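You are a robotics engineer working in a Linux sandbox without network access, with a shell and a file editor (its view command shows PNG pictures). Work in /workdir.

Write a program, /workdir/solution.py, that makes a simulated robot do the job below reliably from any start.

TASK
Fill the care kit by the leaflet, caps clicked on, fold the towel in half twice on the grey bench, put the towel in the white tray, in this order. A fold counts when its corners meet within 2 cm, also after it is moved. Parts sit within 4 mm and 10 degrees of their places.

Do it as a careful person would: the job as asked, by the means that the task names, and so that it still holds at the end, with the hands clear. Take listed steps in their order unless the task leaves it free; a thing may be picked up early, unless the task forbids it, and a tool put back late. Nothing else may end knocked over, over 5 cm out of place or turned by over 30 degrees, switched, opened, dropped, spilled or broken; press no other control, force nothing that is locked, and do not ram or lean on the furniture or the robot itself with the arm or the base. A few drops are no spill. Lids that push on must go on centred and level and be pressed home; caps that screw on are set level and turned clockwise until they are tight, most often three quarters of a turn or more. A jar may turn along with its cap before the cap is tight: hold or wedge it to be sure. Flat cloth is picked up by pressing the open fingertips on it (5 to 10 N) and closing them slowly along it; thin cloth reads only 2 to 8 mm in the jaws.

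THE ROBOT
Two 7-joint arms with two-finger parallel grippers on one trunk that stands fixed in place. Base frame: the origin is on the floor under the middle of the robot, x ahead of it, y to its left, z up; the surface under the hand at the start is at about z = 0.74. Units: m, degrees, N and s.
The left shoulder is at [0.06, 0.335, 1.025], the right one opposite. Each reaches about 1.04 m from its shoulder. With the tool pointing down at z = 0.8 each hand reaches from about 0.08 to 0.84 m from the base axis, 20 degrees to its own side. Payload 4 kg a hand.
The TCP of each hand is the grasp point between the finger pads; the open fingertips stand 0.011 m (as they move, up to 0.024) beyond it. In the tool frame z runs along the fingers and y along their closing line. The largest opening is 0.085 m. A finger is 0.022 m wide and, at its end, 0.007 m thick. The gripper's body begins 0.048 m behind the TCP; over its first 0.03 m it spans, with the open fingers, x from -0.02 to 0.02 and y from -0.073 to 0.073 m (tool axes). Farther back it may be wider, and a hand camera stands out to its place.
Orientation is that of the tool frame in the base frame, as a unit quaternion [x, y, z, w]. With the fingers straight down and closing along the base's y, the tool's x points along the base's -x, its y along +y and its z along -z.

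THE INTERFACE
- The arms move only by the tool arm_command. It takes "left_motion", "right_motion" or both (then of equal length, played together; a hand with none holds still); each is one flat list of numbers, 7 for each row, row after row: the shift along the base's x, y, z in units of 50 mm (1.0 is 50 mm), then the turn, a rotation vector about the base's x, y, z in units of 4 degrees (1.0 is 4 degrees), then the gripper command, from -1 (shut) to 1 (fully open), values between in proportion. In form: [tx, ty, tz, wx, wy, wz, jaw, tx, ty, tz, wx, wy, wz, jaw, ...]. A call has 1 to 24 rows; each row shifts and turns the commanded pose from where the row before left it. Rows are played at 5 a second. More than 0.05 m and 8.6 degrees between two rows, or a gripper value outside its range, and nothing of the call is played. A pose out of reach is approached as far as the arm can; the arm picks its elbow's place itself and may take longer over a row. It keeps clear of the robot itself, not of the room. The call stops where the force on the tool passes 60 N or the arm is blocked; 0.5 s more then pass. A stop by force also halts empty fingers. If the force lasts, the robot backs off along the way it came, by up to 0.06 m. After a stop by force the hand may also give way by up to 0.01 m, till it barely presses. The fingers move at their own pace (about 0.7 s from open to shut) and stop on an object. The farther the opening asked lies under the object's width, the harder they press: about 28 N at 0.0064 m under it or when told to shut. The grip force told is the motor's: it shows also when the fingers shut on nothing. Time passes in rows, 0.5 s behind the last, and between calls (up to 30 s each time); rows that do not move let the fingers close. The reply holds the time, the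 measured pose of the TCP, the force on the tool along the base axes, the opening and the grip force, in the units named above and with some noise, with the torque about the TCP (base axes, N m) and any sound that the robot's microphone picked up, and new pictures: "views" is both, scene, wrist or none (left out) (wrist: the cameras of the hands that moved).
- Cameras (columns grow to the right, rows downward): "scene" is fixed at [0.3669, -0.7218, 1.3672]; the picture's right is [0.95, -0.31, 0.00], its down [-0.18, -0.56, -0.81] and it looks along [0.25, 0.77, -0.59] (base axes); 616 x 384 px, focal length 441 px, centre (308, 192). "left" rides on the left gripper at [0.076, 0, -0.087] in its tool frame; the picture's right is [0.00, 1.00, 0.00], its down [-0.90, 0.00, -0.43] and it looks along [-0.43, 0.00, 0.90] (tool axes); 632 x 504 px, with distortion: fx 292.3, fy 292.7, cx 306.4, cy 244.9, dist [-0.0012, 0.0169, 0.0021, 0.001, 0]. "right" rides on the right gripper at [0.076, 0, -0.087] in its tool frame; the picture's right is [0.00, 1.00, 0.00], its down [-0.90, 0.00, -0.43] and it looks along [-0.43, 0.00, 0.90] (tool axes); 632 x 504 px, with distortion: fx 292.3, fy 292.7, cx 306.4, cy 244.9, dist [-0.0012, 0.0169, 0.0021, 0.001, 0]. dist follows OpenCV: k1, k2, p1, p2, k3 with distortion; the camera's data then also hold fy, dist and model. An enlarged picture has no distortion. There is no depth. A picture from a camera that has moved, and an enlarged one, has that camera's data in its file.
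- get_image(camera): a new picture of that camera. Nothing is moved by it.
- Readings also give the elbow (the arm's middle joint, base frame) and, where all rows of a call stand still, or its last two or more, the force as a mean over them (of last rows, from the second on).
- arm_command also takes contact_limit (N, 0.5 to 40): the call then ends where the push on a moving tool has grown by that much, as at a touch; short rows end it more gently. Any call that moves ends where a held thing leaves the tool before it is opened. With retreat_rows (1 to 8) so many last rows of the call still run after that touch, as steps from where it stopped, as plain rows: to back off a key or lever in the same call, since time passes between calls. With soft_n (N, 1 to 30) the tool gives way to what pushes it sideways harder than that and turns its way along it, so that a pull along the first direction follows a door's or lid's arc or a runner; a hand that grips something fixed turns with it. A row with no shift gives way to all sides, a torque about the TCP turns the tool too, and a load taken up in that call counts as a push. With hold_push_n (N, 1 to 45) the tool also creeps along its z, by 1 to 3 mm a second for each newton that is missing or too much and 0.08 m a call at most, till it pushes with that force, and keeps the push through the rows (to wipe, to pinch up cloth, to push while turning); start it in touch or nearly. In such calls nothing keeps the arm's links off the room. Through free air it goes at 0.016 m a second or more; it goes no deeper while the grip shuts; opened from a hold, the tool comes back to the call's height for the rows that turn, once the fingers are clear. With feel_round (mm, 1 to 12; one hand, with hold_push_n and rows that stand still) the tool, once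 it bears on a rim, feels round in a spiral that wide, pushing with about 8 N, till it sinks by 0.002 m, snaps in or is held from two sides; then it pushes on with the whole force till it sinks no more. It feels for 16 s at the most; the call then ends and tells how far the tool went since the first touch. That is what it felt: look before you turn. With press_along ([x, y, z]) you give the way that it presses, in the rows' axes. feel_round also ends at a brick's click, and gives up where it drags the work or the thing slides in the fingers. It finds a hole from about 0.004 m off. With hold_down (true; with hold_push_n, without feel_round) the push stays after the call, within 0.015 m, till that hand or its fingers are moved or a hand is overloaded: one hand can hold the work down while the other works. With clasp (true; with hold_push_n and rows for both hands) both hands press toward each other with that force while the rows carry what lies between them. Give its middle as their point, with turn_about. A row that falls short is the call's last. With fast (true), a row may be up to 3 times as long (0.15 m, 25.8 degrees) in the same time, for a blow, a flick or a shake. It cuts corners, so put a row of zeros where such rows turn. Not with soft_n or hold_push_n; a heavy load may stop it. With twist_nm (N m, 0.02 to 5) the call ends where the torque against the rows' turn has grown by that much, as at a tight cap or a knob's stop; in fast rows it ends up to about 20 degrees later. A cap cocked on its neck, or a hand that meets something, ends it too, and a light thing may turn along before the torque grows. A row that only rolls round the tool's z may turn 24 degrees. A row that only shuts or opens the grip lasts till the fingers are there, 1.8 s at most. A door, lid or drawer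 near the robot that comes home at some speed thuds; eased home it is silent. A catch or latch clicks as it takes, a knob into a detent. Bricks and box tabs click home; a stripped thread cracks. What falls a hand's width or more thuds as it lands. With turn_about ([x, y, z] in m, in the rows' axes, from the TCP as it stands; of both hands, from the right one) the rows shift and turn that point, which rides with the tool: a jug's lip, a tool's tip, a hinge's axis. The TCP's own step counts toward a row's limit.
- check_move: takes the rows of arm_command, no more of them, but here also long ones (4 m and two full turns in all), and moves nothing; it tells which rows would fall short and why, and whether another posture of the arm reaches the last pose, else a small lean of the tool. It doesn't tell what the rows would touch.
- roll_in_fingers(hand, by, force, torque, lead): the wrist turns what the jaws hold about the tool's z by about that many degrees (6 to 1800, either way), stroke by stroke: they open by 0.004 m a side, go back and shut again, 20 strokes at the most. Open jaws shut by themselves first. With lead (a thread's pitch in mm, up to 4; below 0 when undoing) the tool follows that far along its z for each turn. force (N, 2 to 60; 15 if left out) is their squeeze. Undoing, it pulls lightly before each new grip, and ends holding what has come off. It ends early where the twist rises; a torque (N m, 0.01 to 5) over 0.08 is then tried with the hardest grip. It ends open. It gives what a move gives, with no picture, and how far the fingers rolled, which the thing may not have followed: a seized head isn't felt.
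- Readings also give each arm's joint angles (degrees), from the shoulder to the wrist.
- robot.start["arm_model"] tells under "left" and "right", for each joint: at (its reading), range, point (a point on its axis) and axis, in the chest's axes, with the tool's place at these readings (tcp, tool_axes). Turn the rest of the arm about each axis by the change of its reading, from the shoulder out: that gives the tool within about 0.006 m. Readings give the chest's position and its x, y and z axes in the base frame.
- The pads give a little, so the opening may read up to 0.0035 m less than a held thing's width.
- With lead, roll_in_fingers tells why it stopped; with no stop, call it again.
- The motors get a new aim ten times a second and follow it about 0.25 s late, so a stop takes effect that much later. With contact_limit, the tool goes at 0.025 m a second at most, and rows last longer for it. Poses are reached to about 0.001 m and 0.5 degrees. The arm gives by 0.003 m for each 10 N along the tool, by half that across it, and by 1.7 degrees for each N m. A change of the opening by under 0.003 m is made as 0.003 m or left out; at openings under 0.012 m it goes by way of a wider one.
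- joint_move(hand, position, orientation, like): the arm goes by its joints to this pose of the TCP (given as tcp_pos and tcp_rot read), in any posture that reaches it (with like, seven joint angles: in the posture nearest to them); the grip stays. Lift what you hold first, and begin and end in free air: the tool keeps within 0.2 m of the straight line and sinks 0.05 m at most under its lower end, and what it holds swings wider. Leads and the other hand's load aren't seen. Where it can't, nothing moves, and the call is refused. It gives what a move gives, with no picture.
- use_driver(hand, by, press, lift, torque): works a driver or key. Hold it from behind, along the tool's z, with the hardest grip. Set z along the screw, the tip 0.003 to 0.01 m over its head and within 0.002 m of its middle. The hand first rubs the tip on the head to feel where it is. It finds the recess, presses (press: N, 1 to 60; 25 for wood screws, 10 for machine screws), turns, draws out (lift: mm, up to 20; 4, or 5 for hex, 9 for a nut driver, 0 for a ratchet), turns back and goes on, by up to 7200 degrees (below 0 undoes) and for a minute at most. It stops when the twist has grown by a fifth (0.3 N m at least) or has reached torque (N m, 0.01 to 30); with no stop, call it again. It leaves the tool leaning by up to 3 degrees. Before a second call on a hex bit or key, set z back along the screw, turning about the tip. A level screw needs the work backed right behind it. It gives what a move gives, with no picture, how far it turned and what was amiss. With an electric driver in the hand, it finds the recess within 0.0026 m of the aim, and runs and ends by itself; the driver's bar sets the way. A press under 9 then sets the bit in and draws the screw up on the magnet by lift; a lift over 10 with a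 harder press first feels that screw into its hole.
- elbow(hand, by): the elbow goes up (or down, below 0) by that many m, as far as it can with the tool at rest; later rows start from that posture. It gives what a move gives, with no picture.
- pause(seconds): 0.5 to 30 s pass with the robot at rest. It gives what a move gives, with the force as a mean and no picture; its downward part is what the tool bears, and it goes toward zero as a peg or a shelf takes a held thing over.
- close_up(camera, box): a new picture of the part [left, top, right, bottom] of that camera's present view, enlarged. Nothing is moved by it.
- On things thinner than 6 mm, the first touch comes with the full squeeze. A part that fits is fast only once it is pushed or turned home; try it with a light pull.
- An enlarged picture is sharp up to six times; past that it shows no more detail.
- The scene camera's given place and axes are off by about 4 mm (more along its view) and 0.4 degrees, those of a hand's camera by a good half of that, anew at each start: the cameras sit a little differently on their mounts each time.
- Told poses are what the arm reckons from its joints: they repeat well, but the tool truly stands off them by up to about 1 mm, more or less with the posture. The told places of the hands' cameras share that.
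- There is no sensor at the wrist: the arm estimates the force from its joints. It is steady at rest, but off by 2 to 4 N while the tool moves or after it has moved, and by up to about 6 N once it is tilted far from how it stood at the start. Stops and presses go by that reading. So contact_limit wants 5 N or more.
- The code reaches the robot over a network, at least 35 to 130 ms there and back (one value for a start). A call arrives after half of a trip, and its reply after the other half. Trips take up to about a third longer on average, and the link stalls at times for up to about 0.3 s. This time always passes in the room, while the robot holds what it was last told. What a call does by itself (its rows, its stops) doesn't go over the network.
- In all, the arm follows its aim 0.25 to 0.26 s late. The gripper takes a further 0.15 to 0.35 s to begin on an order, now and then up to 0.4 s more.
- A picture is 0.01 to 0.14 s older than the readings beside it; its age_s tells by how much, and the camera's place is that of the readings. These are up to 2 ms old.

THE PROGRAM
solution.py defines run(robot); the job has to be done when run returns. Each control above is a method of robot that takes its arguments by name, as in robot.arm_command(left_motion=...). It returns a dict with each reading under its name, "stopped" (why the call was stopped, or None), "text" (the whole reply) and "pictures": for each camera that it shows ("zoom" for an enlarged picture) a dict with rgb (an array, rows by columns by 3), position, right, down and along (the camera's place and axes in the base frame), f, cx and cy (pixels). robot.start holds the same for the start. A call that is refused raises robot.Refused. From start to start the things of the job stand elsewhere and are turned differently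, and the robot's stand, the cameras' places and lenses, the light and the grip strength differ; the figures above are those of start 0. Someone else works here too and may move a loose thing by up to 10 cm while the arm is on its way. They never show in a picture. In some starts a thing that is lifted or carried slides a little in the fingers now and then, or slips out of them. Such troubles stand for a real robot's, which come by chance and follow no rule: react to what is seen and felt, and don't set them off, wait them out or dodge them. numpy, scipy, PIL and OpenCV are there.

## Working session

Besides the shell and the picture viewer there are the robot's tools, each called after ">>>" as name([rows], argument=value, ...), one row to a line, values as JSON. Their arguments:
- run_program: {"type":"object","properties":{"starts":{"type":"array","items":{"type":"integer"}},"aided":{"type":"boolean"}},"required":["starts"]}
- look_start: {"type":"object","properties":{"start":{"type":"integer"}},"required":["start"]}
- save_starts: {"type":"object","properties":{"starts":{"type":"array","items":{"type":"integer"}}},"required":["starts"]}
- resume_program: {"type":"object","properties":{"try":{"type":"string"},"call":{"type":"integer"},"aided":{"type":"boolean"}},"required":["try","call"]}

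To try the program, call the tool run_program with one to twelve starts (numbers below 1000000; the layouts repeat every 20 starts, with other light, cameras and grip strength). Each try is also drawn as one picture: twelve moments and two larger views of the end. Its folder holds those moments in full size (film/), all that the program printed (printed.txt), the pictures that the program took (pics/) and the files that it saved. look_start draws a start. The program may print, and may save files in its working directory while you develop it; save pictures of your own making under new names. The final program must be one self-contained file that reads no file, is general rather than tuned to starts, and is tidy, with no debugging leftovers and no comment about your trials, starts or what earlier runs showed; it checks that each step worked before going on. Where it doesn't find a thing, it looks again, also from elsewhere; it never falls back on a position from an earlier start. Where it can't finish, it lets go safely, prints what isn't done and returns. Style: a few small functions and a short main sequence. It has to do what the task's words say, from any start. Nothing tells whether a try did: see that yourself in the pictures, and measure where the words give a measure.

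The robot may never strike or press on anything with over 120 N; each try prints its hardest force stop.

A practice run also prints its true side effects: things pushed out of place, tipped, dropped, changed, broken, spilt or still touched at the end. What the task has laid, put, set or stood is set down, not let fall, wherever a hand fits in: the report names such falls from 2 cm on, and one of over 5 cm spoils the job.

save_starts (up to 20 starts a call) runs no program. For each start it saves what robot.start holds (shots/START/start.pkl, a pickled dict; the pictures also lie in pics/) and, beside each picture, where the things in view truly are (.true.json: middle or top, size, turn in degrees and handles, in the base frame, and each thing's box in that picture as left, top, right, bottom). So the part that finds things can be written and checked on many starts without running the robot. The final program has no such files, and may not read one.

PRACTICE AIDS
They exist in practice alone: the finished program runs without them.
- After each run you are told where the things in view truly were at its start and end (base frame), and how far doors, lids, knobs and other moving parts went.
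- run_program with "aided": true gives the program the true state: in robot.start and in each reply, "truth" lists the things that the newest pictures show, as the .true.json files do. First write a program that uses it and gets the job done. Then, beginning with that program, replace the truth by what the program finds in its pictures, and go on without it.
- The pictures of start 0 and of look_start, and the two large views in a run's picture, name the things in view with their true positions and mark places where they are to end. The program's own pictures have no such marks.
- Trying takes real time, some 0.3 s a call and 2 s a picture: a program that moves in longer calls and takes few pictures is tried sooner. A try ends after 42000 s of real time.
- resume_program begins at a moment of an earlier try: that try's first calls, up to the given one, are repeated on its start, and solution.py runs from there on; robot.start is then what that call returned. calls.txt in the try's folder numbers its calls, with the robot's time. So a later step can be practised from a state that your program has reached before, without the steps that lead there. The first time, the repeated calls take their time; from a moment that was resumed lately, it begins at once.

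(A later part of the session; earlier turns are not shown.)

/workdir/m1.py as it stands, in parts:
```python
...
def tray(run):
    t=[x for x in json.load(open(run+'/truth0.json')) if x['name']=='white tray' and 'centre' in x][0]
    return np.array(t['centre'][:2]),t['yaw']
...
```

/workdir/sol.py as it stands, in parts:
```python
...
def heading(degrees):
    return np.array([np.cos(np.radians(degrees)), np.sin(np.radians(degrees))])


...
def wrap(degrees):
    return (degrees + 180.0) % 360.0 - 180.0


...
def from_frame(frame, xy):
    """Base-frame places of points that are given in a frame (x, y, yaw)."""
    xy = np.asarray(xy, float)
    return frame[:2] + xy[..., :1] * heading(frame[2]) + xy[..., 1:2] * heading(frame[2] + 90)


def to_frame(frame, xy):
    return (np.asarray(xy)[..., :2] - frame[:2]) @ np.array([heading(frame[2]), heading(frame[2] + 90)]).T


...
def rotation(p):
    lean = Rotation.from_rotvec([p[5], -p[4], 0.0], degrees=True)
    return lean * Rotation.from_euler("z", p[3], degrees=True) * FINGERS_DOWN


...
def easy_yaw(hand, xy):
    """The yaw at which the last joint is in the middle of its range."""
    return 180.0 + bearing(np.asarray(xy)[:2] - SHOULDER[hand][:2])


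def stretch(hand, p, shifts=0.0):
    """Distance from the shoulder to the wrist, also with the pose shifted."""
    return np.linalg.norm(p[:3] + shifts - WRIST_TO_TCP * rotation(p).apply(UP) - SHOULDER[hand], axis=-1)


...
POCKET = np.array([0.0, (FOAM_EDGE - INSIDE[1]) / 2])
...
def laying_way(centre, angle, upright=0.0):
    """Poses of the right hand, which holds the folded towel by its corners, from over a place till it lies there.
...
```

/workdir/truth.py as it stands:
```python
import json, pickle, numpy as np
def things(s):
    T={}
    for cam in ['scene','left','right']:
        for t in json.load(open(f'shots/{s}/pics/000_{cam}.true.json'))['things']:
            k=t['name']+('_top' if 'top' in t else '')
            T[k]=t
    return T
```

```bash
cd /workdir; sed -n '160,200p;240,266p' runs/061_start275/log.txt | sed -e 's/real[0-9]* stop=None//' -e 's/F\[[^]]*\]//g' | cut -c1-170; grep -h -E "tip err" runs/061*/log.txt | tr -d '\n' | sed 's/ *tip err//g'
```

```text
look area 0.0688 t321.1  |l [0.482, 0.058, 1.092]  w84.0 |r [0.481, -0.261, 1.02]  w85.2
      [[614, -3, 5], [595, 166, 4], [354, 256, 1], [372, -34, 1]] 0.81 0.767
[([374.0, -33.0], 83, 0.64), ([634.0, -5.0], 93, 0.97), ([609.0, 220.0], 77, 0.56), ([355.0, 256.0], 92, 0.97)]
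find       t323.2  |l [0.392, -0.064, 0.891]  w84.0 |r [0.481, -0.261, 1.021]  w85.2
      [[614, -3, 5], [595, 166, 4], [354, 256, 1], [372, -34, 1]] 0.81 0.767
   corner [([371.0, -38.0], 84, 0.76)]
flank      t336.5  |l [0.429, 0.013, 0.86]  w2.4 |r [0.443, -0.122, 0.829]  w70.3
      [[570, -79, 1], [578, 121, 1], [342, 217, 1], [427, -51, 49]] 0.67 0.865
flank      t338.2  |l [0.429, 0.013, 0.86]  w2.4 |r [0.394, -0.116, 0.848]  w70.3
      [[570, -79, 1], [578, 121, 1], [342, 217, 1], [427, -51, 49]] 0.67 0.865
   flank [25.0, 3.0, -19.0] 0.2
   tip err [-4, 0, 0]
rightgrip  t345.5  |l [0.429, 0.012, 0.86]  w2.4 |r [0.433, -0.038, 0.812]  w2.4
      [[500, -72, 1], [570, 114, 1], [342, 211, 1], [434, -53, 50]] 0.58 0.864
flank      t349.0  |l [0.429, 0.013, 0.86]  w2.4 |r [0.459, -0.124, 0.823]  w70.1
      [[500, -72, 1], [570, 114, 1], [342, 211, 1], [436, -51, 49]] 0.58 0.864
flank      t350.8  |l [0.429, 0.013, 0.86]  w2.4 |r [0.408, -0.118, 0.841]  w70.1
      [[500, -72, 1], [570, 114, 1], [342, 211, 1], [435, -51, 49]] 0.58 0.864
   flank [53.0, -32.0, 27.0] 2.5
   tip err [16, -35, 46]
flank      t352.2  |l [0.429, 0.013, 0.86]  w2.4 |r [0.428, -0.121, 0.834]  w70.1
      [[500, -72, 1], [570, 114, 1], [342, 211, 1], [436, -51, 49]] 0.58 0.864
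flank      t354.0  |l [0.429, 0.013, 0.86]  w2.4 |r [0.378, -0.115, 0.853]  w70.1
      [[500, -72, 1], [570, 114, 1], [342, 211, 1], [435, -51, 49]] 0.58 0.864
   flank [55.0, -8.0, -24.0] 1.9
   tip err [19, -11, -5]
Beginning anew: the right hand did not get the corner
look area 0.0488 t364.7  |l [0.482, 0.058, 1.093]  w85.2 |r [0.481, -0.261, 1.021]  w85.2
      [[512, -70, 1], [570, 115, 1], [342, 213, 1], [467, -41, 1]] 0.59 0.777
[([512.0, -72.0], 78, 0.69), ([605.0, 139.0], 83, 0.49), ([343.0, 212.0], 91, 0.99)]
option 2.25 [378.0, 125.0] 101 0.147 {'left': 180, 'right': 0} True
   corner [([341.0, 213.0], 91, 0.99)]
pressed    t372.6  |l [0.363, 0.199, 0.763]  w44.4 |r [0.392, 0.052, 0.762]  w44.9
      [[512, -70, 1], [570, 115, 1], [341, 213, 1], [467, -41, 1]] 0.59 0.777
shut       t375.5  |l [0.384, 0.202, 0.766]  w7.9 |r [0.414, 0.057, 0.765]  w2.4
      [[513, -71, 1], [571, 116, 1], [378, 219, 2], [458, -45, 1]] 0.51 0.779
lifted     t380.1  |l [0.329, 0.163, 1.065]  w2.4 |r [0.329, 0.02, 1.064]  w2.4
      [[326, -61, 17], [331, 175, 43], [328, 180, 302], [319, 29, 241]] 0.16 1.056
span 0.151
drawn      t391.3  |l [0.572, 0.173, 0.82]  w2.4 |r [0.572, 0.019, 0.82]  w2.4
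      [[313, -83, 7], [341, 204, 1], [572, 191, 57], [513, 3, 7]] 0.81 0.812
look area 0.0850 t495.0  |l [0.481, 0.058, 1.092]  w85.2 |r [0.48, -0.26, 1.02]  w85.2
      [[649, 0, 1], [641, 280, 13], [355, 294, 2], [352, -1, 1]] 1.0 0.754
[([352.0, -3.0], 84, 0.85), ([649.0, 0.0], 83, 0.85), ([650.0, 284.0], 89, 0.71), ([356.0, 296.0], 87, 0.95)]
find       t496.9  |l [0.37, -0.035, 0.891]  w85.2 |r [0.48, -0.259, 1.02]  w85.2
      [[649, 0, 1], [641, 280, 13], [355, 294, 2], [352, -1, 1]] 1.0 0.754
   corner [([352.0, -4.0], 85, 0.9)]
flank      t510.1  |l [0.425, 0.044, 0.865]  w1.9 |r [0.431, -0.09, 0.828]  w70.1
      [[534, -71, 1], [620, 205, 13], [342, 253, 1], [432, -19, 36]] 0.73 0.873
flank      t511.9  |l [0.425, 0.044, 0.865]  w1.9 |r [0.381, -0.081, 0.847]  w70.1
      [[534, -71, 1], [620, 205, 13], [342, 253, 1], [432, -19, 36]] 0.73 0.873
   flank [31.0, 16.0, -56.0] 1.1
   tip err [-11, 15, -24]
flank      t513.7  |l [0.425, 0.044, 0.865]  w1.9 |r [0.446, -0.093, 0.823]  w70.1
      [[534, -71, 1], [620, 205, 13], [342, 253, 1], [432, -19, 36]] 0.73 0.873
flank      t515.5  |l [0.425, 0.044, 0.865]  w1.9 |r [0.396, -0.084, 0.841]  w70.1
      [[534, -71, 1], [620, 205, 13], [342, 253, 1], [432, -19, 36]] 0.73 0.873
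   flank [29.0, 16.0, -54.0] 1.1
   tip err [-13, 14, -22]
flank      t517.0  |l [0.425, 0.044, 0.865]  w1.9 |r [0.416, -0.087, 0.833]  w70.1
      [[534, -71, 1], [620, 205, 13], [342, 253, 1], [432, -19, 36]] 0.73 0.873
flank      t518.7  |l [0.425, 0.044, 0.865]  w1.9 |r [0.366, -0.078, 0.852]  w70.1
      [[534, -71, 1], [620, 205, 13], [342, 253, 1], [432, -19, 36]] 0.73 0.873
   flank [33.0, 17.0, -60.0] 1.1
   tip err [-9, 16, -28]
Beginning anew: the right hand did not get the corner
look area 0.0653 t529.2  |l [0.482, 0.059, 1.092]  w82.8 |r [0.48, -0.26, 1.02]  w82.8
      [[540, -71, 1], [620, 205, 13], [342, 259, 1], [412, -25, 1]] 0.77 0.775
 [-1, -1, 1] [0, -2, 1] [-2, 0, 0] [-1, -1, 0] [-1, -2, 1] [-2, -1, 0] [-3, -1, -1] [-3, 0, -3] [-2, -2, 1] [-1, -2, 2] [0, -2, 1] [2, 1, -1] [2, 0, -3] [-1, -1, 1] [0, 0, 1] [-4, 0, 0] [16, -35, 46] [19, -11, -5] [0, 0, -1] [-11, 15, -24] [-13, 14, -22] [-9, 16, -28] [-3, 1, 0] [0, 0, 0] [1, 0, 1] [1, 0, 0] [1, -1, -1] [2, -3, 0] [-1, -1, 1] [-1, -1, 0]
```

```bash
cd /workdir; python3 t37.py 061; cat > t41.py <<'E'
import sys,numpy as np,sol
from sol import *
from truth import things
for n in range(20):
    T=things(n); tr=T['white tray']
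    for yaw in (tr['yaw'],tr['yaw']+180):
        f=np.r_[tr['centre'][:2],yaw]
        if to_frame(f,T['blue mist cap']['centre'])[1]<0: tray=f
    centre=from_frame(tray,POCKET); easy=easy_yaw('right',centre); out=[]
    def strain(angle):
        way=laying_way(centre,angle)
        return max(abs(stretch("right", p) - 0.48) for p in way) + max(abs(p[3] - easy) for p in way) / 1500 + 0.15 * max(heading(angle)[1], 0.0)
    for angle in sorted((easy - 157 + wrap(tray[2] + side - easy + 157) for side in (0, 90, -90)), key=strain):
        way=laying_way(centre,angle)
        out.append(f"{angle:5.0f} s{strain(angle):.2f} pad{[int(np.degrees(np.arcsin(rotation(p).apply([0,1,0])[2]))) for p in way[:2]+way[-1:]]} L{[round(float(stretch('right',p)),2) for p in (way[0],way[-1])]}".ljust(56))
    print(n,centre.round(2),*out)
E
python3 t41.py
```

```text
260 c3-est [1,2] c0-est [2,8] moved [0,-2] [-7,-6] yaw 0.9 tip-est [56,20] grip [[-56,-7,-19],[-58,-5,-15]]w2.5 over ['[-58,11,-18]', '[-59,9,-14]'] off-est [-2,-4] [-3,4]
261 c3-est [0,1] c0-est [5,4] moved [1,-5] [-5,-9] yaw 0.9 tip-est [55,21] grip [[-48,-3,-11],[-55,-10,-22]]w2.4 over ['[-49,2,-10]', '[-55,3,-27]'] off-est [8,10] [-2,-2]
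263 c3-est [19,0] c0-est [1,0] moved [-1,-1] [0,-1] yaw 1.1 tip-est [55,21] grip [[-45,-6,-26],[-54,8,-31]]w4.0 over ['[-46,0,-27]', '[-55,14,-22]'] off-est [3,0] [0,-7]
266 c3-est [1,3] c0-est [3,10] moved [0,-4] [-2,-4] yaw 1.2 tip-est [56,21] grip [[-49,-8,-24],[-56,-11,-23]]w2.4 over ['[-52,4,-21]', '[-57,3,-25]'] off-est [5,-3] [-2,-2]
270 c3-est [0,1] c0-est [2,2] moved [0,-1] [-3,-1] yaw 0.3 tip-est [55,20] grip [[-58,-6,-22],[-58,-8,-22]]w2.8 over ['[-58,8,-17]', '[-54,7,-23]'] off-est [-3,0] [-4,0]
271 c3-est [2,2] c0-est [2,9] moved [0,-5] [-1,-7] yaw 0.2 tip-est [56,20] grip [[-50,-5,-25],[-57,-9,-22]]w2.5 over ['[-53,14,-18]', '[-57,10,-24]'] off-est [3,-5] [-2,-3]
275 c3-est [1,2] c0-est [-1,7] moved [0,0] [-1,-2] yaw 0.7 tip-est [55,20] grip [[-39,0,-18],[-58,-5,-23]]w2.4 over ['[-39,10,-14]', '[-53,17,-21]'] off-est [17,2] [-1,-6]
277 c3-est [3,1] c0-est [-3,9] moved [0,0] [-1,-2] yaw 0.3 tip-est [56,19] grip [[-47,-6,-20],[-56,-8,-21]]w2.4 over ['[-52,11,-18]', '[-57,10,-23]'] off-est [2,-6] [-2,-4]
278 c3-est [9,-9] c0-est [0,0] moved [0,-1] [-5,-3] yaw 1.1 tip-est [55,21] grip [[-57,-9,-20],[-59,-8,-18]]w2.4 over ['[-56,10,-17]', '[-56,8,-18]'] off-est [-2,-1] [-4,2]
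279 c3-est [0,2] c0-est [-1,9] moved [1,-4] [-2,-9] yaw 1.1 tip-est [56,21] grip [[-53,-4,-23],[-55,-7,-23]]w2.3 over ['[-54,11,-19]', '[-57,-2,-26]'] off-est [1,-4] [-1,-2]
0 [ 0.59 -0.17]  -105 s0.28 pad[0, 0, -48] L[0.42, 0.39]                   165 s0.37 pad[0, 0, -45] L[0.53, 0.71]                    75 s0.52 pad[0, 0, -47] L[0.82, 0.8]                 
1 [ 0.54 -0.43]   -89 s0.29 pad[0, 0, -45] L[0.54, 0.27]                     1 s0.32 pad[0, -11, -48] L[0.78, 0.58]                  91 s0.52 pad[0, 0, -48] L[0.65, 0.79]                
2 [ 0.56 -0.27]   -98 s0.31 pad[0, 0, -48] L[0.45, 0.27]                   172 s0.34 pad[0, 0, -48] L[0.43, 0.7]                     82 s0.51 pad[24, 2, -48] L[0.71, 0.79]               
3 [ 0.52 -0.47]   -14 s0.26 pad[-13, -5, -48] L[0.71, 0.53]               -104 s0.38 pad[0, 0, -48] L[0.5, 0.19]                     76 s0.50 pad[0, 0, -47] L[0.67, 0.78]                
4 [ 0.45 -0.38]   -21 s0.22 pad[0, 0, -48] L[0.66, 0.39]                    69 s0.39 pad[0, 0, -48] L[0.64, 0.68]                  -111 s0.44 pad[0, 0, -46] L[0.38, 0.27]                
5 [ 0.47 -0.41]    -7 s0.26 pad[0, 0, -48] L[0.71, 0.49]                   173 s0.34 pad[-13, -7, -48] L[0.36, 0.55]                 83 s0.45 pad[0, 0, -48] L[0.62, 0.72]                
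6 [ 0.55 -0.27]   -14 s0.28 pad[-4, 0, -48] L[0.71, 0.42]                 -104 s0.31 pad[0, 0, -48] L[0.42, 0.29]                    76 s0.48 pad[0, 8, -47] L[0.75, 0.77]                
7 [ 0.68 -0.44]   165 s0.39 pad[0, 0, -47] L[0.49, 0.71]                   -15 s0.45 pad[0, 0, -48] L[0.89, 0.62]                    75 s0.64 pad[0, 0, -47] L[0.83, 0.92]                
8 [ 0.34 -0.48]   -10 s0.16 pad[0, 0, -48] L[0.62, 0.46]                    80 s0.35 pad[0, 0, -48] L[0.5, 0.62]                   -100 s0.50 pad[0, 0, -48] L[0.44, 0.06]                
9 [ 0.53 -0.13]   -86 s0.31 pad[0, 0, -48] L[0.44, 0.3]                    184 s0.34 pad[0, 0, -47] L[0.45, 0.71]                    94 s0.50 pad[0, 23, -48] L[0.76, 0.79]               
10 [ 0.38 -0.53]    17 s0.26 pad[0, 0, -48] L[0.66, 0.61]                   -73 s0.27 pad[0, 0, -47] L[0.58, 0.27]                   107 s0.39 pad[0, 0, -48] L[0.43, 0.64]                
11 [ 0.43 -0.33]   165 s0.35 pad[-7, 0, -48] L[0.37, 0.58]                   75 s0.37 pad[0, 0, -47] L[0.63, 0.66]                  -105 s0.45 pad[3, 0, -46] L[0.37, 0.28]                
12 [ 0.36 -0.34]    -9 s0.16 pad[0, 0, -48] L[0.59, 0.36]                   171 s0.34 pad[0, -15, -48] L[0.29, 0.49]                 -99 s0.53 pad[4, 0, -48] L[0.37, 0.11]                
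13 [ 0.45 -0.4 ]     0 s0.23 pad[0, 0, -48] L[0.69, 0.49]                   180 s0.33 pad[0, -16, -48] L[0.29, 0.5]                  -90 s0.46 pad[0, 0, -48] L[0.46, 0.1]                 
14 [ 0.52 -0.23]   178 s0.29 pad[0, 0, -48] L[0.4, 0.66]                    -92 s0.31 pad[0, 0, -47] L[0.42, 0.27]                    88 s0.47 pad[0, 0, -48] L[0.71, 0.75]                
15 [ 0.51 -0.29]   185 s0.32 pad[-7, 0, -48] L[0.37, 0.59]                  -85 s0.40 pad[0, 0, -47] L[0.46, 0.17]                    95 s0.47 pad[0, 0, -48] L[0.66, 0.75]                
16 [ 0.51 -0.24]   -58 s0.29 pad[0, 0, -45] L[0.55, 0.27]                   212 s0.34 pad[-17, -11, -48] L[0.35, 0.51]               122 s0.48 pad[0, 0, -48] L[0.6, 0.76]                 
17 [ 0.58 -0.37]   -59 s0.27 pad[0, 0, -48] L[0.65, 0.28]                    31 s0.43 pad[0, 0, -48] L[0.81, 0.7]                    121 s0.54 pad[0, 0, -47] L[0.6, 0.81]                 
18 [ 0.52 -0.31]    -8 s0.27 pad[-2, 0, -48] L[0.71, 0.45]                  -98 s0.38 pad[0, 0, -47] L[0.43, 0.28]                    82 s0.47 pad[0, 0, -48] L[0.7, 0.75]                 
19 [ 0.47 -0.42]   -21 s0.24 pad[0, 0, -48] L[0.68, 0.42]                    69 s0.42 pad[0, 0, -48] L[0.65, 0.71]                  -111 s0.43 pad[0, 0, -48] L[0.41, 0.18]                
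```

```bash
cd /workdir; ls; wc -l src/*.py; cat build.sh; cat exp_towel18.py
```

```text
__pycache__
build.sh
cal011.pkl
dev.py
dr.py
drape.py
ed.py
exp_air.py
exp_air2.py
exp_air3.py
exp_face.py
exp_flap.py
exp_fold.py
exp_fold2.py
exp_grip.py
exp_kit1.py
exp_kit2.py
exp_lay.py
exp_pat.py
exp_reach.py
exp_reach2.py
exp_reach3.py
exp_reach4.py
exp_rel.py
exp_rel2.py
exp_towel1.py
exp_towel10.py
exp_towel11.py
exp_towel12.py
exp_towel13.py
exp_towel14.py
exp_towel15.py
exp_towel16.py
exp_towel17.py
exp_towel18.py
exp_towel2.py
exp_towel3.py
exp_towel4.py
exp_towel5.py
exp_towel6.py
exp_towel7.py
exp_towel8.py
exp_towel9.py
f2.py
f3.py
fake.py
flank_set.pkl
flank_set.py
j2.py
j3.py
jl.py
js.py
k10.py
k9.py
kd.py
kin.py
lib0.py
m1.py
m2.py
m3.py
m4.py
mont.py
old_a_base1.py
old_b_kit1.py
old_c_towel1.py
old_c_towel2.py
old_c_towel3.py
old_c_towel4.py
old_c_towel5.py
old_c_towel6.py
old_c_towel7.py
old_src10
old_src11
old_src12
old_src13
old_src14
old_src15
old_src16
old_src17
old_src18
old_src19
old_src8
old_src9
pe.py
pf.py
pics
pv.py
pv2.py
pv3.py
queue.txt
runs
shots
smoke_towel.py
sol.py
solution.py
src
start0
t1.py
t10.py
t11.py
t11b.py
t11h.py
t12.py
t13.py
t14.py
t15.py
t16.py
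t17.py
t18.py
t19.py
t2.py
t20.py
t21.py
t22.py
t23.py
t24.py
t25.py
t26.py
t27.py
t28.py
t29.py
t3.py
t30.py
t31.py
t32.py
t33.py
t34.py
t35.py
t36.py
t37.py
t38.py
t39.py
t4.py
t40.py
t41.py
t5.py
t6.py
t7.py
t8.py
t9.py
tl.py
tl2.py
trays.json
truth.py
v1.py
v2.py
v3.py
v5.py
viz
vz.py
z1.py
z2.py
  384 src/a_base.py
  501 src/b_kit.py
  290 src/c_towel.py
  594 src/d_fold.py
   34 src/e_main.py
 1803 total
#!/bin/sh
cd /workdir; cat src/[a-z]_*.py > sol.py
import sys; sys.path.insert(0,'/workdir')
import os, sol, dev, json, pickle, glob, copy
from sol import *
dev.install(sol)
CFG={}
def corners(self):
    t=dev.truth(self.arms.reply,'towel') or dev.PICS.get('truth')
    return np.array(t['own_corners'])
def nearest(self,p):
    c=corners(self); return c[np.linalg.norm(c-p,axis=1).argmin()]
def in_tool(p,c): return rotation(p).inv().apply(c-fingertip(p))
mm=lambda v:(np.asarray(v)*1000).round().astype(int).tolist()
# tag: (hand whose fingertips the scene camera enlarges or 'c' for the corners, hand cameras to take)
SHOTS={'lifted':(None,[]),'gripped':(None,['left']),'FOLD1':(None,[]),'FOLD2':(None,[]),'look':(None,[]),'END':(None,[]),
       'laid':('c',[]),'off':(None,[]),'find':(None,[]),'arc':(None,[]),'over':('left',[]),'offered':('left',['right']),'passed':('right',[]),'bent':('right',[]),'combed':('right',['right']),'rightgrip':('right',[])}
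def note(self,tag,value=None):
    arms=self.arms; c=corners(self); arms.mount['scene']=np.zeros(6); CFG['towel']=self
    if tag=='tip': return dev.log('   tip err',mm(value-nearest(self,value)))
    if tag.endswith(' off'):
        p=arms.pose[tag.split()[0]]; d=np.linalg.norm(c-fingertip(p),axis=1)
        return dev.log('   ',tag,[mm(in_tool(p,k)) for k in c[d<max(0.1,d.min()+1e-6)]],'w',round(arms.width(tag.split()[0])*1000,1))
    if tag=='near':
        b=c[np.argsort(c[:,2])[:2]]; b=b[np.argsort(-b[:,1])]
        return dev.log('   near err',[(mm(value[h][0]-b[k,:2]),'z',mm(b[k,2]-0.74),'gap',mm(value[h][1])) for k,h in enumerate(HANDS)],mm(np.linalg.norm(value['left'][0]-value['right'][0])))
    if tag=='stack':
        return dev.log('   stack err',[mm(value-k[:2]) for k in c[np.argsort(c[:,1])[:2]]])
    dev.note(self,tag); tag=tag.split()[0]
    if tag=='look':
        CFG.setdefault('t0',arms.reply['t'])
        if arms.reply['t']-CFG['t0']>LIMIT: raise Failed('dev time limit')
    if tag not in SHOTS: return
    who,cams=SHOTS[tag]; pics={h:p for h,p in (arms.reply.get('pictures') or {}).items() if h in HANDS}; zoom={}
    if who:
        point=c.mean(axis=0) if who=='c' else fingertip(arms.pose[who])-0.04*UP
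        zoom['scene']=arms.close_up('scene',arms.robot.start['pictures']['scene'],point,0.16)
    if tag in('FOLD2','END'):
        h='left' if tag=='FOLD2' else 'right'; zoom[h]=arms.close_up(h,arms.seen(h),c.mean(axis=0),0.05)
        zoom['scene']=arms.close_up('scene',arms.robot.start['pictures']['scene'],c.mean(axis=0),0.16)
    for h in cams:
        if h not in pics: pics[h]=arms.robot.get_image(camera=h)['pictures'][h]
    n=len(glob.glob('snap_*.pkl'))
    pickle.dump(dict(tag=tag,t=arms.reply['t'],wide={h:remounted(p,arms.mount[h]) for h,p in pics.items()},zoom=zoom,corners=c,pose={h:p.copy() for h,p in arms.pose.items()}),open(f'snap_{n:02d}_{tag}.pkl','wb'))
Towel.note=note
KIT=not os.environ.get('NOKIT')
real_survey=Towel.survey_bench
def survey(self):
    CFG['towel']=self; dev.log('KIT done',self.arms.reply['t']); real_survey(self)
Towel.survey_bench=survey
if not KIT:
    Kit.fill=lambda self:None
    Kit.locate_tray=lambda self:np.array([CFG['towel'].front+0.24,CFG['towel'].left-0.23,0.0])
real_check=Towel.check_stowed
def check(self,tray):
    try: real_check(self,tray)
    finally: dev.log('in tray',mm(to_frame(tray,corners(self))-POCKET))
Towel.check_stowed=check
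def run(robot):
    dev.watch(robot,None); dev.count_pics(robot); CFG.clear()
    sol.PEEL=PEEL0 if dev.start_no()%2==0 else tuple((a,0.0,c,d) for a,b,c,d in PEEL0)
    sol.run(robot)
LIMIT=420
PEEL0=sol.PEEL
```

```bash
cd /workdir; cat src/a_base.py src/e_main.py
```

```text
"""Fill the care kit, fold the towel twice and lay it in the tray."""
import collections
import itertools

import cv2
import numpy as np
from scipy import ndimage
from scipy.optimize import least_squares
from scipy.spatial.transform import Rotation

HANDS = ("left", "right")
SIDE = {"left": 1.0, "right": -1.0}
SHOULDER = {"left": np.array([0.06, 0.335, 1.025]), "right": np.array([0.06, -0.335, 1.025])}
WRIST_TO_TCP = 0.31
ARM_FOLDED, ARM_REACH = 0.262, 0.715
UPPER_ARM, FOREARM = 0.42, 0.315
OPEN = 0.085
BENCH_Z = 0.74
CAMERA_IN_TOOL = np.array([0.076, 0.0, -0.087])
CAMERA_PITCH = 25.5
UP = np.array([0.0, 0.0, 1.0])
FINGERS_DOWN = Rotation.from_quat([0.0, 1.0, 0.0, 0.0])
FELL_SHORT = "the arm fell short"
STEPS = ("fill the kit", "fold the towel twice", "put the towel in the tray")


class Failed(Exception):
    """A step of the job cannot be finished."""


# ---------------------------------------------------------------- geometry

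def unit(v):
    return np.asarray(v, float) / max(np.linalg.norm(v), 1e-9)


def heading(degrees):
    return np.array([np.cos(np.radians(degrees)), np.sin(np.radians(degrees))])


def bearing(v):
    return float(np.degrees(np.arctan2(v[1], v[0])))


def wrap(degrees):
    return (degrees + 180.0) % 360.0 - 180.0


def across(v):
    return np.array([-v[1], v[0]])


def from_frame(frame, xy):
    """Base-frame places of points that are given in a frame (x, y, yaw)."""
    xy = np.asarray(xy, float)
    return frame[:2] + xy[..., :1] * heading(frame[2]) + xy[..., 1:2] * heading(frame[2] + 90)


def to_frame(frame, xy):
    return (np.asarray(xy)[..., :2] - frame[:2]) @ np.array([heading(frame[2]), heading(frame[2] + 90)]).T


def at_height(xy, z):
    xy = np.asarray(xy, float)[..., :2]
    return np.concatenate([xy, np.broadcast_to(z, xy.shape[:-1])[..., None]], axis=-1)


# ---------------------------------------------------------------- motion
# A pose is [x, y, z, yaw, lean x, lean y, opening]. The yaw is not wrapped, so that it also
# says which way round the wrist turns; at 180 the camera is on the far side of the hand.
# The lean is the horizontal direction, in degrees, that the fingers point to.

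def pose(position, yaw, lean=(0.0, 0.0), opening=OPEN):
    return np.array([*position, yaw, *lean, opening], float)


def changed(p, shift=(0.0, 0.0, 0.0), z=None, opening=None):
    p = p.copy()
    p[:3] += shift
    p[2] = p[2] if z is None else z
    p[6] = p[6] if opening is None else opening
    return p


def rotation(p):
    lean = Rotation.from_rotvec([p[5], -p[4], 0.0], degrees=True)
    return lean * Rotation.from_euler("z", p[3], degrees=True) * FINGERS_DOWN


def finger_length(opening):
    """How far the fingertips stand beyond the TCP; the linkage pushes them out as it shuts."""
    return np.sqrt(0.0575 ** 2 - (opening / 2 - 0.0055) ** 2) - 0.033


def easy_yaw(hand, xy):
    """The yaw at which the last joint is in the middle of its range."""
    return 180.0 + bearing(np.asarray(xy)[:2] - SHOULDER[hand][:2])


def stretch(hand, p, shifts=0.0):
    """Distance from the shoulder to the wrist, also with the pose shifted."""
    return np.linalg.norm(p[:3] + shifts - WRIST_TO_TCP * rotation(p).apply(UP) - SHOULDER[hand], axis=-1)


def at_ease(hand, p):
    """Whether the arm reaches a pose without standing its upper arm on end."""
    return ARM_FOLDED + 0.01 < stretch(hand, p) < ARM_REACH and stretch(hand, p, -UPPER_ARM * UP) > FOREARM + 0.03


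def within_reach(hand, p, outward=None):
    """The pose, with the fingers leant away from the shoulder or toward it as far as the arm needs."""
    p = p.copy()
    outward = unit(p[:2] - SHOULDER[hand][:2]) if outward is None else outward
    for _ in range(45):
        p[4:6] += outward * (int(stretch(hand, p) > ARM_REACH) - int(stretch(hand, p) < ARM_FOLDED))
    return p


def rows(start, path):
    """The rows of arm_command that lead from a pose through the poses of a path."""
    numbers = []
    for last, p in zip([start, *path], path):
        turn = (rotation(p) * rotation(last).inv()).as_rotvec(degrees=True)
        numbers += [*(p[:3] - last[:3]) / 0.05, *turn / 4, np.clip(2 * p[6] / OPEN - 1, -1, 1)]
    return [float(v) for v in numbers]


class Arms:
    """Keeps the commanded pose of both hands and turns poses into rows."""

    def __init__(self, robot):
        self.robot = robot
        self.reply = robot.start
        self.pose = {}
        self.mount = {hand: np.zeros(6) for hand in HANDS}
        for hand in HANDS:
            yaw = easy_yaw(hand, self.position(hand)) - SIDE[hand] * self.reply[hand + "_joint angles"][6]
            self.pose[hand] = pose(self.position(hand), yaw, opening=min(self.width(hand), OPEN))
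            self.sync(hand)

    def position(self, hand):
        return np.array(self.reply[hand + "_tcp_pos"])

    def force(self, hand):
        return np.array(self.reply[hand + "_force"])

    def width(self, hand):
        return self.reply[hand + "_gripper_width"]

    def sync(self, hand):
        """Take the measured pose as the commanded one."""
        old = self.pose[hand]
        turn = Rotation.from_quat(self.reply[hand + "_tcp_rot"])
        along = turn.apply(UP)
        lean = unit(along[:2]) * np.degrees(np.arccos(min(-along[2], 1.0)))
        rest = rotation(pose(UP, 0.0, lean)).inv() * turn
        yaw = -bearing(rest.apply([1.0, 0.0, 0.0]))
        self.pose[hand] = pose(self.position(hand), old[3] + wrap(yaw - old[3]), lean, old[6])

    def send(self, paths, options):
        """One call with a pose a row for each hand in paths. Returns why it did not get to their end, if so."""
        self.reply = self.robot.arm_command(**{h + "_motion": rows(self.pose[h], path) for h, path in paths.items()}, **options)
        self.pose.update({h: path[-1].copy() for h, path in paths.items()})
        why = self.reply["stopped"] or (FELL_SHORT if any(map(self.astray, paths)) else None)
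        for hand in paths if why else ():
            self.sync(hand)
        return why

    def play(self, paths, **options):
        """Play paths of any length; an arm that falls short gets a second try."""
        for first in range(0, len(next(iter(paths.values()))), 24):
            part = {h: path[first:first + 24] for h, path in paths.items()}
            why = self.send(part, options)
            if why == FELL_SHORT:
                print("   short", {h: ((self.pose[h] - path[-1])[:6] * [1000, 1000, 1000, 1, 1, 1]).round().tolist() for h, path in part.items()})
                again = self.lines([{h: path[-1] for h, path in part.items()}], 0.03, 2)
                why = self.send({h: path[:24] for h, path in again.items()}, options)
            if why:
                return why
        return None

    def astray(self, hand):
        """Whether the hand is off its commanded pose without pressing on something."""
        turn = Rotation.from_quat(self.reply[hand + "_tcp_rot"]) * rotation(self.pose[hand]).inv()
        off = np.linalg.norm(self.position(hand) - self.pose[hand][:3]) > 0.008 or turn.magnitude() > np.radians(6)
        return off and np.linalg.norm(self.force(hand)) < 9

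    def lines(self, goals, step, rest):
        """Paths that go straight through the goals, each a dict of poses by hand, then stand for rest rows."""
        paths = {hand: [self.pose[hand]] for hand in goals[0]}
        for goal in goals:
            spans = [np.abs(goal[hand] - path[-1]) for hand, path in paths.items()]
            count = max(max(np.linalg.norm(s[:3]) / step, (s[3] + np.linalg.norm(s[4:6])) / 8.4) for s in spans)
            for hand, path in paths.items():
                path += list(np.linspace(path[-1], goal[hand], max(int(np.ceil(count - 1e-6)), 1) + 1)[1:])
        return {hand: path[1:] + path[-1:] * rest for hand, path in paths.items()}

    def move(self, *goals, step=0.04, rest=0, **options):
        return self.play(self.lines(goals, step, rest), **options)

    def go(self, hand, *poses, **options):
        return self.move(*[{hand: p} for p in poses], **options)

    def reaches(self, *goals):
        """Whether the hands could go straight through the goals, eight at the most."""
        motions = {}
        for hand in goals[0]:
            nodes = [self.pose[hand]] + [goal[hand] for goal in goals]
            motions[hand + "_motion"] = rows(nodes[0], [p for a, b in zip(nodes, nodes[1:]) for p in np.linspace(a, b, 4)[1:]])
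        try:
            self.checked = self.robot.check_move(**motions)["text"]
            return "short" not in self.checked
        except self.robot.Refused:
            return False

    def twisted(self, hand):
        """Whether the arm has wound itself round its shoulder or has turned its wrist over."""
        joints, p = self.reply[hand + "_joint angles"], self.pose[hand]
        toward = -SIDE[hand] * bearing(p[:3] - WRIST_TO_TCP * rotation(p).apply(UP) - SHOULDER[hand])
        return joints[1] < 0 or abs(joints[0] - toward) > 75 or joints[5] < 0

    def untwist(self, hand, p=None):
        """If the arm is twisted, go by its joints to a pose, or to the present one, in the usual posture."""
        if not self.twisted(hand):
            return
        p = self.pose[hand] if p is None else p
        wrist = p[:3] - WRIST_TO_TCP * rotation(p).apply(UP)
        like = [-SIDE[hand] * bearing(wrist - SHOULDER[hand]) - 15, 25, -25, 100, 10, 60, SIDE[hand] * (easy_yaw(hand, wrist) - p[3])]
        print("untwist", hand, self.reply[hand + "_joint angles"])
        try:
            self.reply = self.robot.joint_move(hand=hand, position=p[:3].tolist(), orientation=rotation(p).as_quat().tolist(),
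                                               like=[float(np.clip(j, -170, 170)) for j in like])
        except self.robot.Refused as why:
            print("   now refused", why)
            return
        print("   now", self.reply[hand + "_joint angles"], self.reply["t"])
        self.pose[hand] = changed(p, opening=self.pose[hand][6])
        self.sync(hand)

    def seen(self, hand):
        """The hand's picture from the end of the last move."""
        picture = self.reply.get("pictures", {}).get(hand) or self.robot.get_image(camera=hand)["pictures"][hand]
        return remounted(picture, self.mount[hand])

    def close_up(self, hand, picture, point, half):
        """An enlarged picture of what lies within half of a point in the hand's present picture."""
        size = np.clip(half * picture["f"] / np.linalg.norm(point - picture["position"]), 40, 200) * np.array([1.25, 1.0])
        middle = np.clip(project(picture, point), size, picture["rgb"].shape[1::-1] - size)
        reply = self.robot.close_up(camera=hand, box=[int(v) for v in (*middle - size, *middle + size)])
        return remounted(reply["pictures"]["zoom"], self.mount[hand])


# ---------------------------------------------------------------- pictures

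def project(picture, points):
    """Pixels of points in the base frame."""
    d = np.asarray(points, float) - picture["position"]
    depth = np.maximum(d @ picture["along"], 1e-3)
    x, y = d @ picture["right"] / depth, d @ picture["down"] / depth
    if "dist" in picture:
        k1, k2, p1, p2, k3 = picture["dist"]
        r2 = np.minimum(x * x + y * y, 4.0)
        gain = 1 + r2 * (k1 + r2 * (k2 + r2 * k3))
        x, y = (x * gain + 2 * p1 * x * y + p2 * (r2 + 2 * x * x),
                y * gain + p1 * (r2 + 2 * y * y) + 2 * p2 * x * y)
    return np.stack([picture["cx"] + picture["f"] * x, picture["cy"] + picture.get("fy", picture["f"]) * y], axis=-1)


def triangulate(pictures, pixels, guess):
    """The point that is seen at a pixel of each picture, and by how much the lines of sight miss it."""
    def misses(point):
        return np.concatenate([(project(p, point) - pixel) / p["f"] * np.linalg.norm(guess - p["position"]) for p, pixel in zip(pictures, pixels)])

    fit = least_squares(misses, guess, method="lm")
    return fit.x, np.abs(fit.fun).max()


def sample(image, pixels, outside=0.0):
    """Values of an image at pixels (rows by columns by 2) that count from the picture's corner."""
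    pixels = (pixels - 0.5).astype(np.float32)
    return cv2.remap(image, pixels[..., 0], pixels[..., 1], cv2.INTER_LINEAR,
                     borderMode=cv2.BORDER_CONSTANT, borderValue=[outside] * 4)


class Plan:
    """A square grid on a level plane; the first index runs along x, the second along y."""

    def __init__(self, centre, half, cell, z):
        self.cell, self.z = cell, z
        self.size = 2 * int(round(half / cell)) + 1
        self.origin = np.asarray(centre, float)[:2] - cell * (self.size // 2)
        self.points = at_height(self.place(np.moveaxis(np.indices((self.size, self.size)), 0, -1)), z)

    def place(self, index):
        return self.origin + self.cell * np.asarray(index)

    def index(self, xy):
        return (np.asarray(xy)[..., :2] - self.origin) / self.cell

    def draw(self, picture, image, outside=0.0):
        return sample(image, project(picture, self.points), outside)


def remounted(picture, mount):
    """The picture with its camera shifted and turned in its own axes."""
    axes = np.array([picture["right"], picture["down"], picture["along"]])
    right, down, along = Rotation.from_rotvec(mount[3:]).as_matrix().T @ axes
    return dict(picture, position=picture["position"] + mount[:3] @ axes, right=right, down=down, along=along)


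def in_view(picture, pixels):
    """Which pixels lie in the picture and clear of the fingers."""
    rows, columns = picture["rgb"].shape[:2]
    fingers = (pixels[..., 1] > picture["cy"] + 25) & ("dist" in picture)
    return (pixels > 2).all(axis=-1) & (pixels < [columns - 2, rows - 2]).all(axis=-1) & ~fingers


def steps_seen(picture, frame, model, reach):
    """Where the steps from dark to light of a model (rows of x, y, z and the way to the light side) are seen:
    model points, pixels and normals in m a pixel. Also how many of the model's points were in view."""
    model = np.array(model)
    points = at_height(from_frame(frame, model), model[:, 2])
    outward = at_height(from_frame(frame * [0, 0, 1], model[:, 3:]), 0.0)
    offsets = np.linspace(-reach, reach, 41)
    lines = project(picture, points[:, None] + offsets[:, None] * outward[:, None])
    rise = np.gradient(sample(cv2.GaussianBlur(picture["rgb"].mean(axis=2), (0, 0), 0.7), lines), offsets, axis=1)
    peak = rise.argmax(axis=1)
    weight = np.maximum(rise - 0.5 * rise.max(axis=1, keepdims=True), 0) * (np.abs(offsets - offsets[peak, None]) < 0.0015)
    found = points + outward * (weight @ offsets / (weight.sum(axis=1) + 1e-9))[:, None]
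    pixels = project(picture, found)
    tangent = project(picture, found + 0.001 * np.cross(outward, UP)) - pixels
    scale = np.linalg.norm(found - picture["position"], axis=1) / picture["f"] / (np.linalg.norm(tangent, axis=1) + 1e-9)
    visible = in_view(picture, lines).all(axis=1)
    seen = visible & (peak > 1) & (peak < 39) & (rise.max(axis=1) > 12 * np.percentile(picture["rgb"][::8, ::8], 80))
    return model[seen, :3], pixels[seen], (tangent[:, ::-1] * [-1, 1] * scale[:, None])[seen], visible.sum()


def fit_edges(model_of, pictures, frame, mount, reach):
    """The frame of a thing with straight edges, the camera's mounting error (refined only from
    several pictures), and the share of the edges in view that agree with them."""
    steps = np.diag([0.001, 0.001, 0.4, 0.001, 0.001, 0.001, 0.003, 0.003, 0.003])[:9 if len(pictures) > 1 else 3]
    state = np.r_[frame, mount]
    for width in (reach, max(reach / 2, 0.003), 0.003, 0.002):
        edges = [steps_seen(remounted(p, state[3:]), state[:3], model_of(state[:3], p["position"]), width) for p in pictures]

        def gaps(trial):
            return 1000 * np.concatenate([
                ((project(remounted(picture, trial[3:]), at_height(from_frame(trial, model), model[:, 2])) - pixels) * normals).sum(axis=1)
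                for picture, (model, pixels, normals, _) in zip(pictures, edges)])

        def misfit(change):
            trial, soft = state + change @ steps, 200 * width
            return np.r_[soft * np.arctan(gaps(trial) / soft), 0.2 * change[:3], 500 * trial[3:6], 400 * trial[6:]]

        state = state + least_squares(misfit, np.zeros(len(steps)), max_nfev=15).x @ steps
    return state[:3], state[3:], np.sum(np.abs(gaps(state)) < 1.5) / (sum(edge[3] for edge in edges) + 15)


def bench_colour(picture):
    """The colour of the commonest plain, nearly grey surface in a picture."""
    rgb = cv2.GaussianBlur(picture["rgb"].astype(np.float32), (0, 0), 2)[::4, ::4].reshape(-1, 3) + 4
    tint = np.log(rgb[:, [0, 2]] / rgb[:, [1]])
    grey = (np.abs(tint).max(axis=1) < 0.28) & (rgb[:, 1] > 0.5 * np.percentile(rgb[:, 1], 90))
    if grey.sum() < 50:
        return np.full(3, 160.0)
    votes, *edges = np.histogram2d(*tint[grey].T, bins=56, range=[[-0.28, 0.28]] * 2)
    peak = np.unravel_index(ndimage.gaussian_filter(votes, 1.0).argmax(), votes.shape)
    mode = np.array([edge[k] + 0.005 for edge, k in zip(edges, peak)])
    return np.median(rgb[grey & (np.abs(tint - mode).max(axis=1) < 0.04)], axis=0)


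def balanced(picture, white=None, blur=0.8):
    """The picture's colours relative to the bench's."""
    rgb = cv2.GaussianBlur(picture["rgb"].astype(np.float32), (0, 0), blur) + 4
    return (rgb / (bench_colour(picture) if white is None else white)).astype(np.float32)


def view_pose(hand, target, distance, yaw, lean=0.0, off_axis=0.0, opening=OPEN):
    """A pose whose camera has the target off_axis degrees above the middle of its picture.
    The fingers lean toward the camera's side by lean degrees."""
    p = pose(UP, yaw, -lean * heading(yaw), opening)
    angle = np.radians(CAMERA_PITCH - off_axis)
    p[:3] = target - rotation(p).apply(CAMERA_IN_TOOL + distance * np.array([-np.sin(angle), 0.0, np.cos(angle)]))
    return p


# ---------------------------------------------------------------- the job

def fold_and_stow(towel, kit, undone):
    """Fold the towel twice and lay it in the tray. What goes wrong is put down and begun anew."""
    towel.survey_bench()
    for _ in range(4):
        undone[:] = STEPS[1:]
        try:
            towel.first_fold(towel.draw_out())
            corners = towel.check_folded(towel.second_fold())
            undone.pop(0)
            tray = kit.locate_tray()
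            towel.hand_over(towel.pick_folded(corners))
            towel.lay_in(tray)
            towel.check_stowed(tray)
            return undone.clear()
        except Spoilt as trouble:
            print("Beginning anew:", trouble)
            towel.put_down()
    raise Failed("the towel went wrong again and again")


def run(robot):
    arms = Arms(robot)
    kit, towel, undone = Kit(arms), Towel(arms), list(STEPS)
    try:
        kit.fill()
        undone.pop(0)
        fold_and_stow(towel, kit, undone)
    except (Failed, robot.Refused) as why:
        print(f"Not done: {', '.join(undone)} ({why}).")
        (kit if STEPS[0] in undone else towel).put_down()
```

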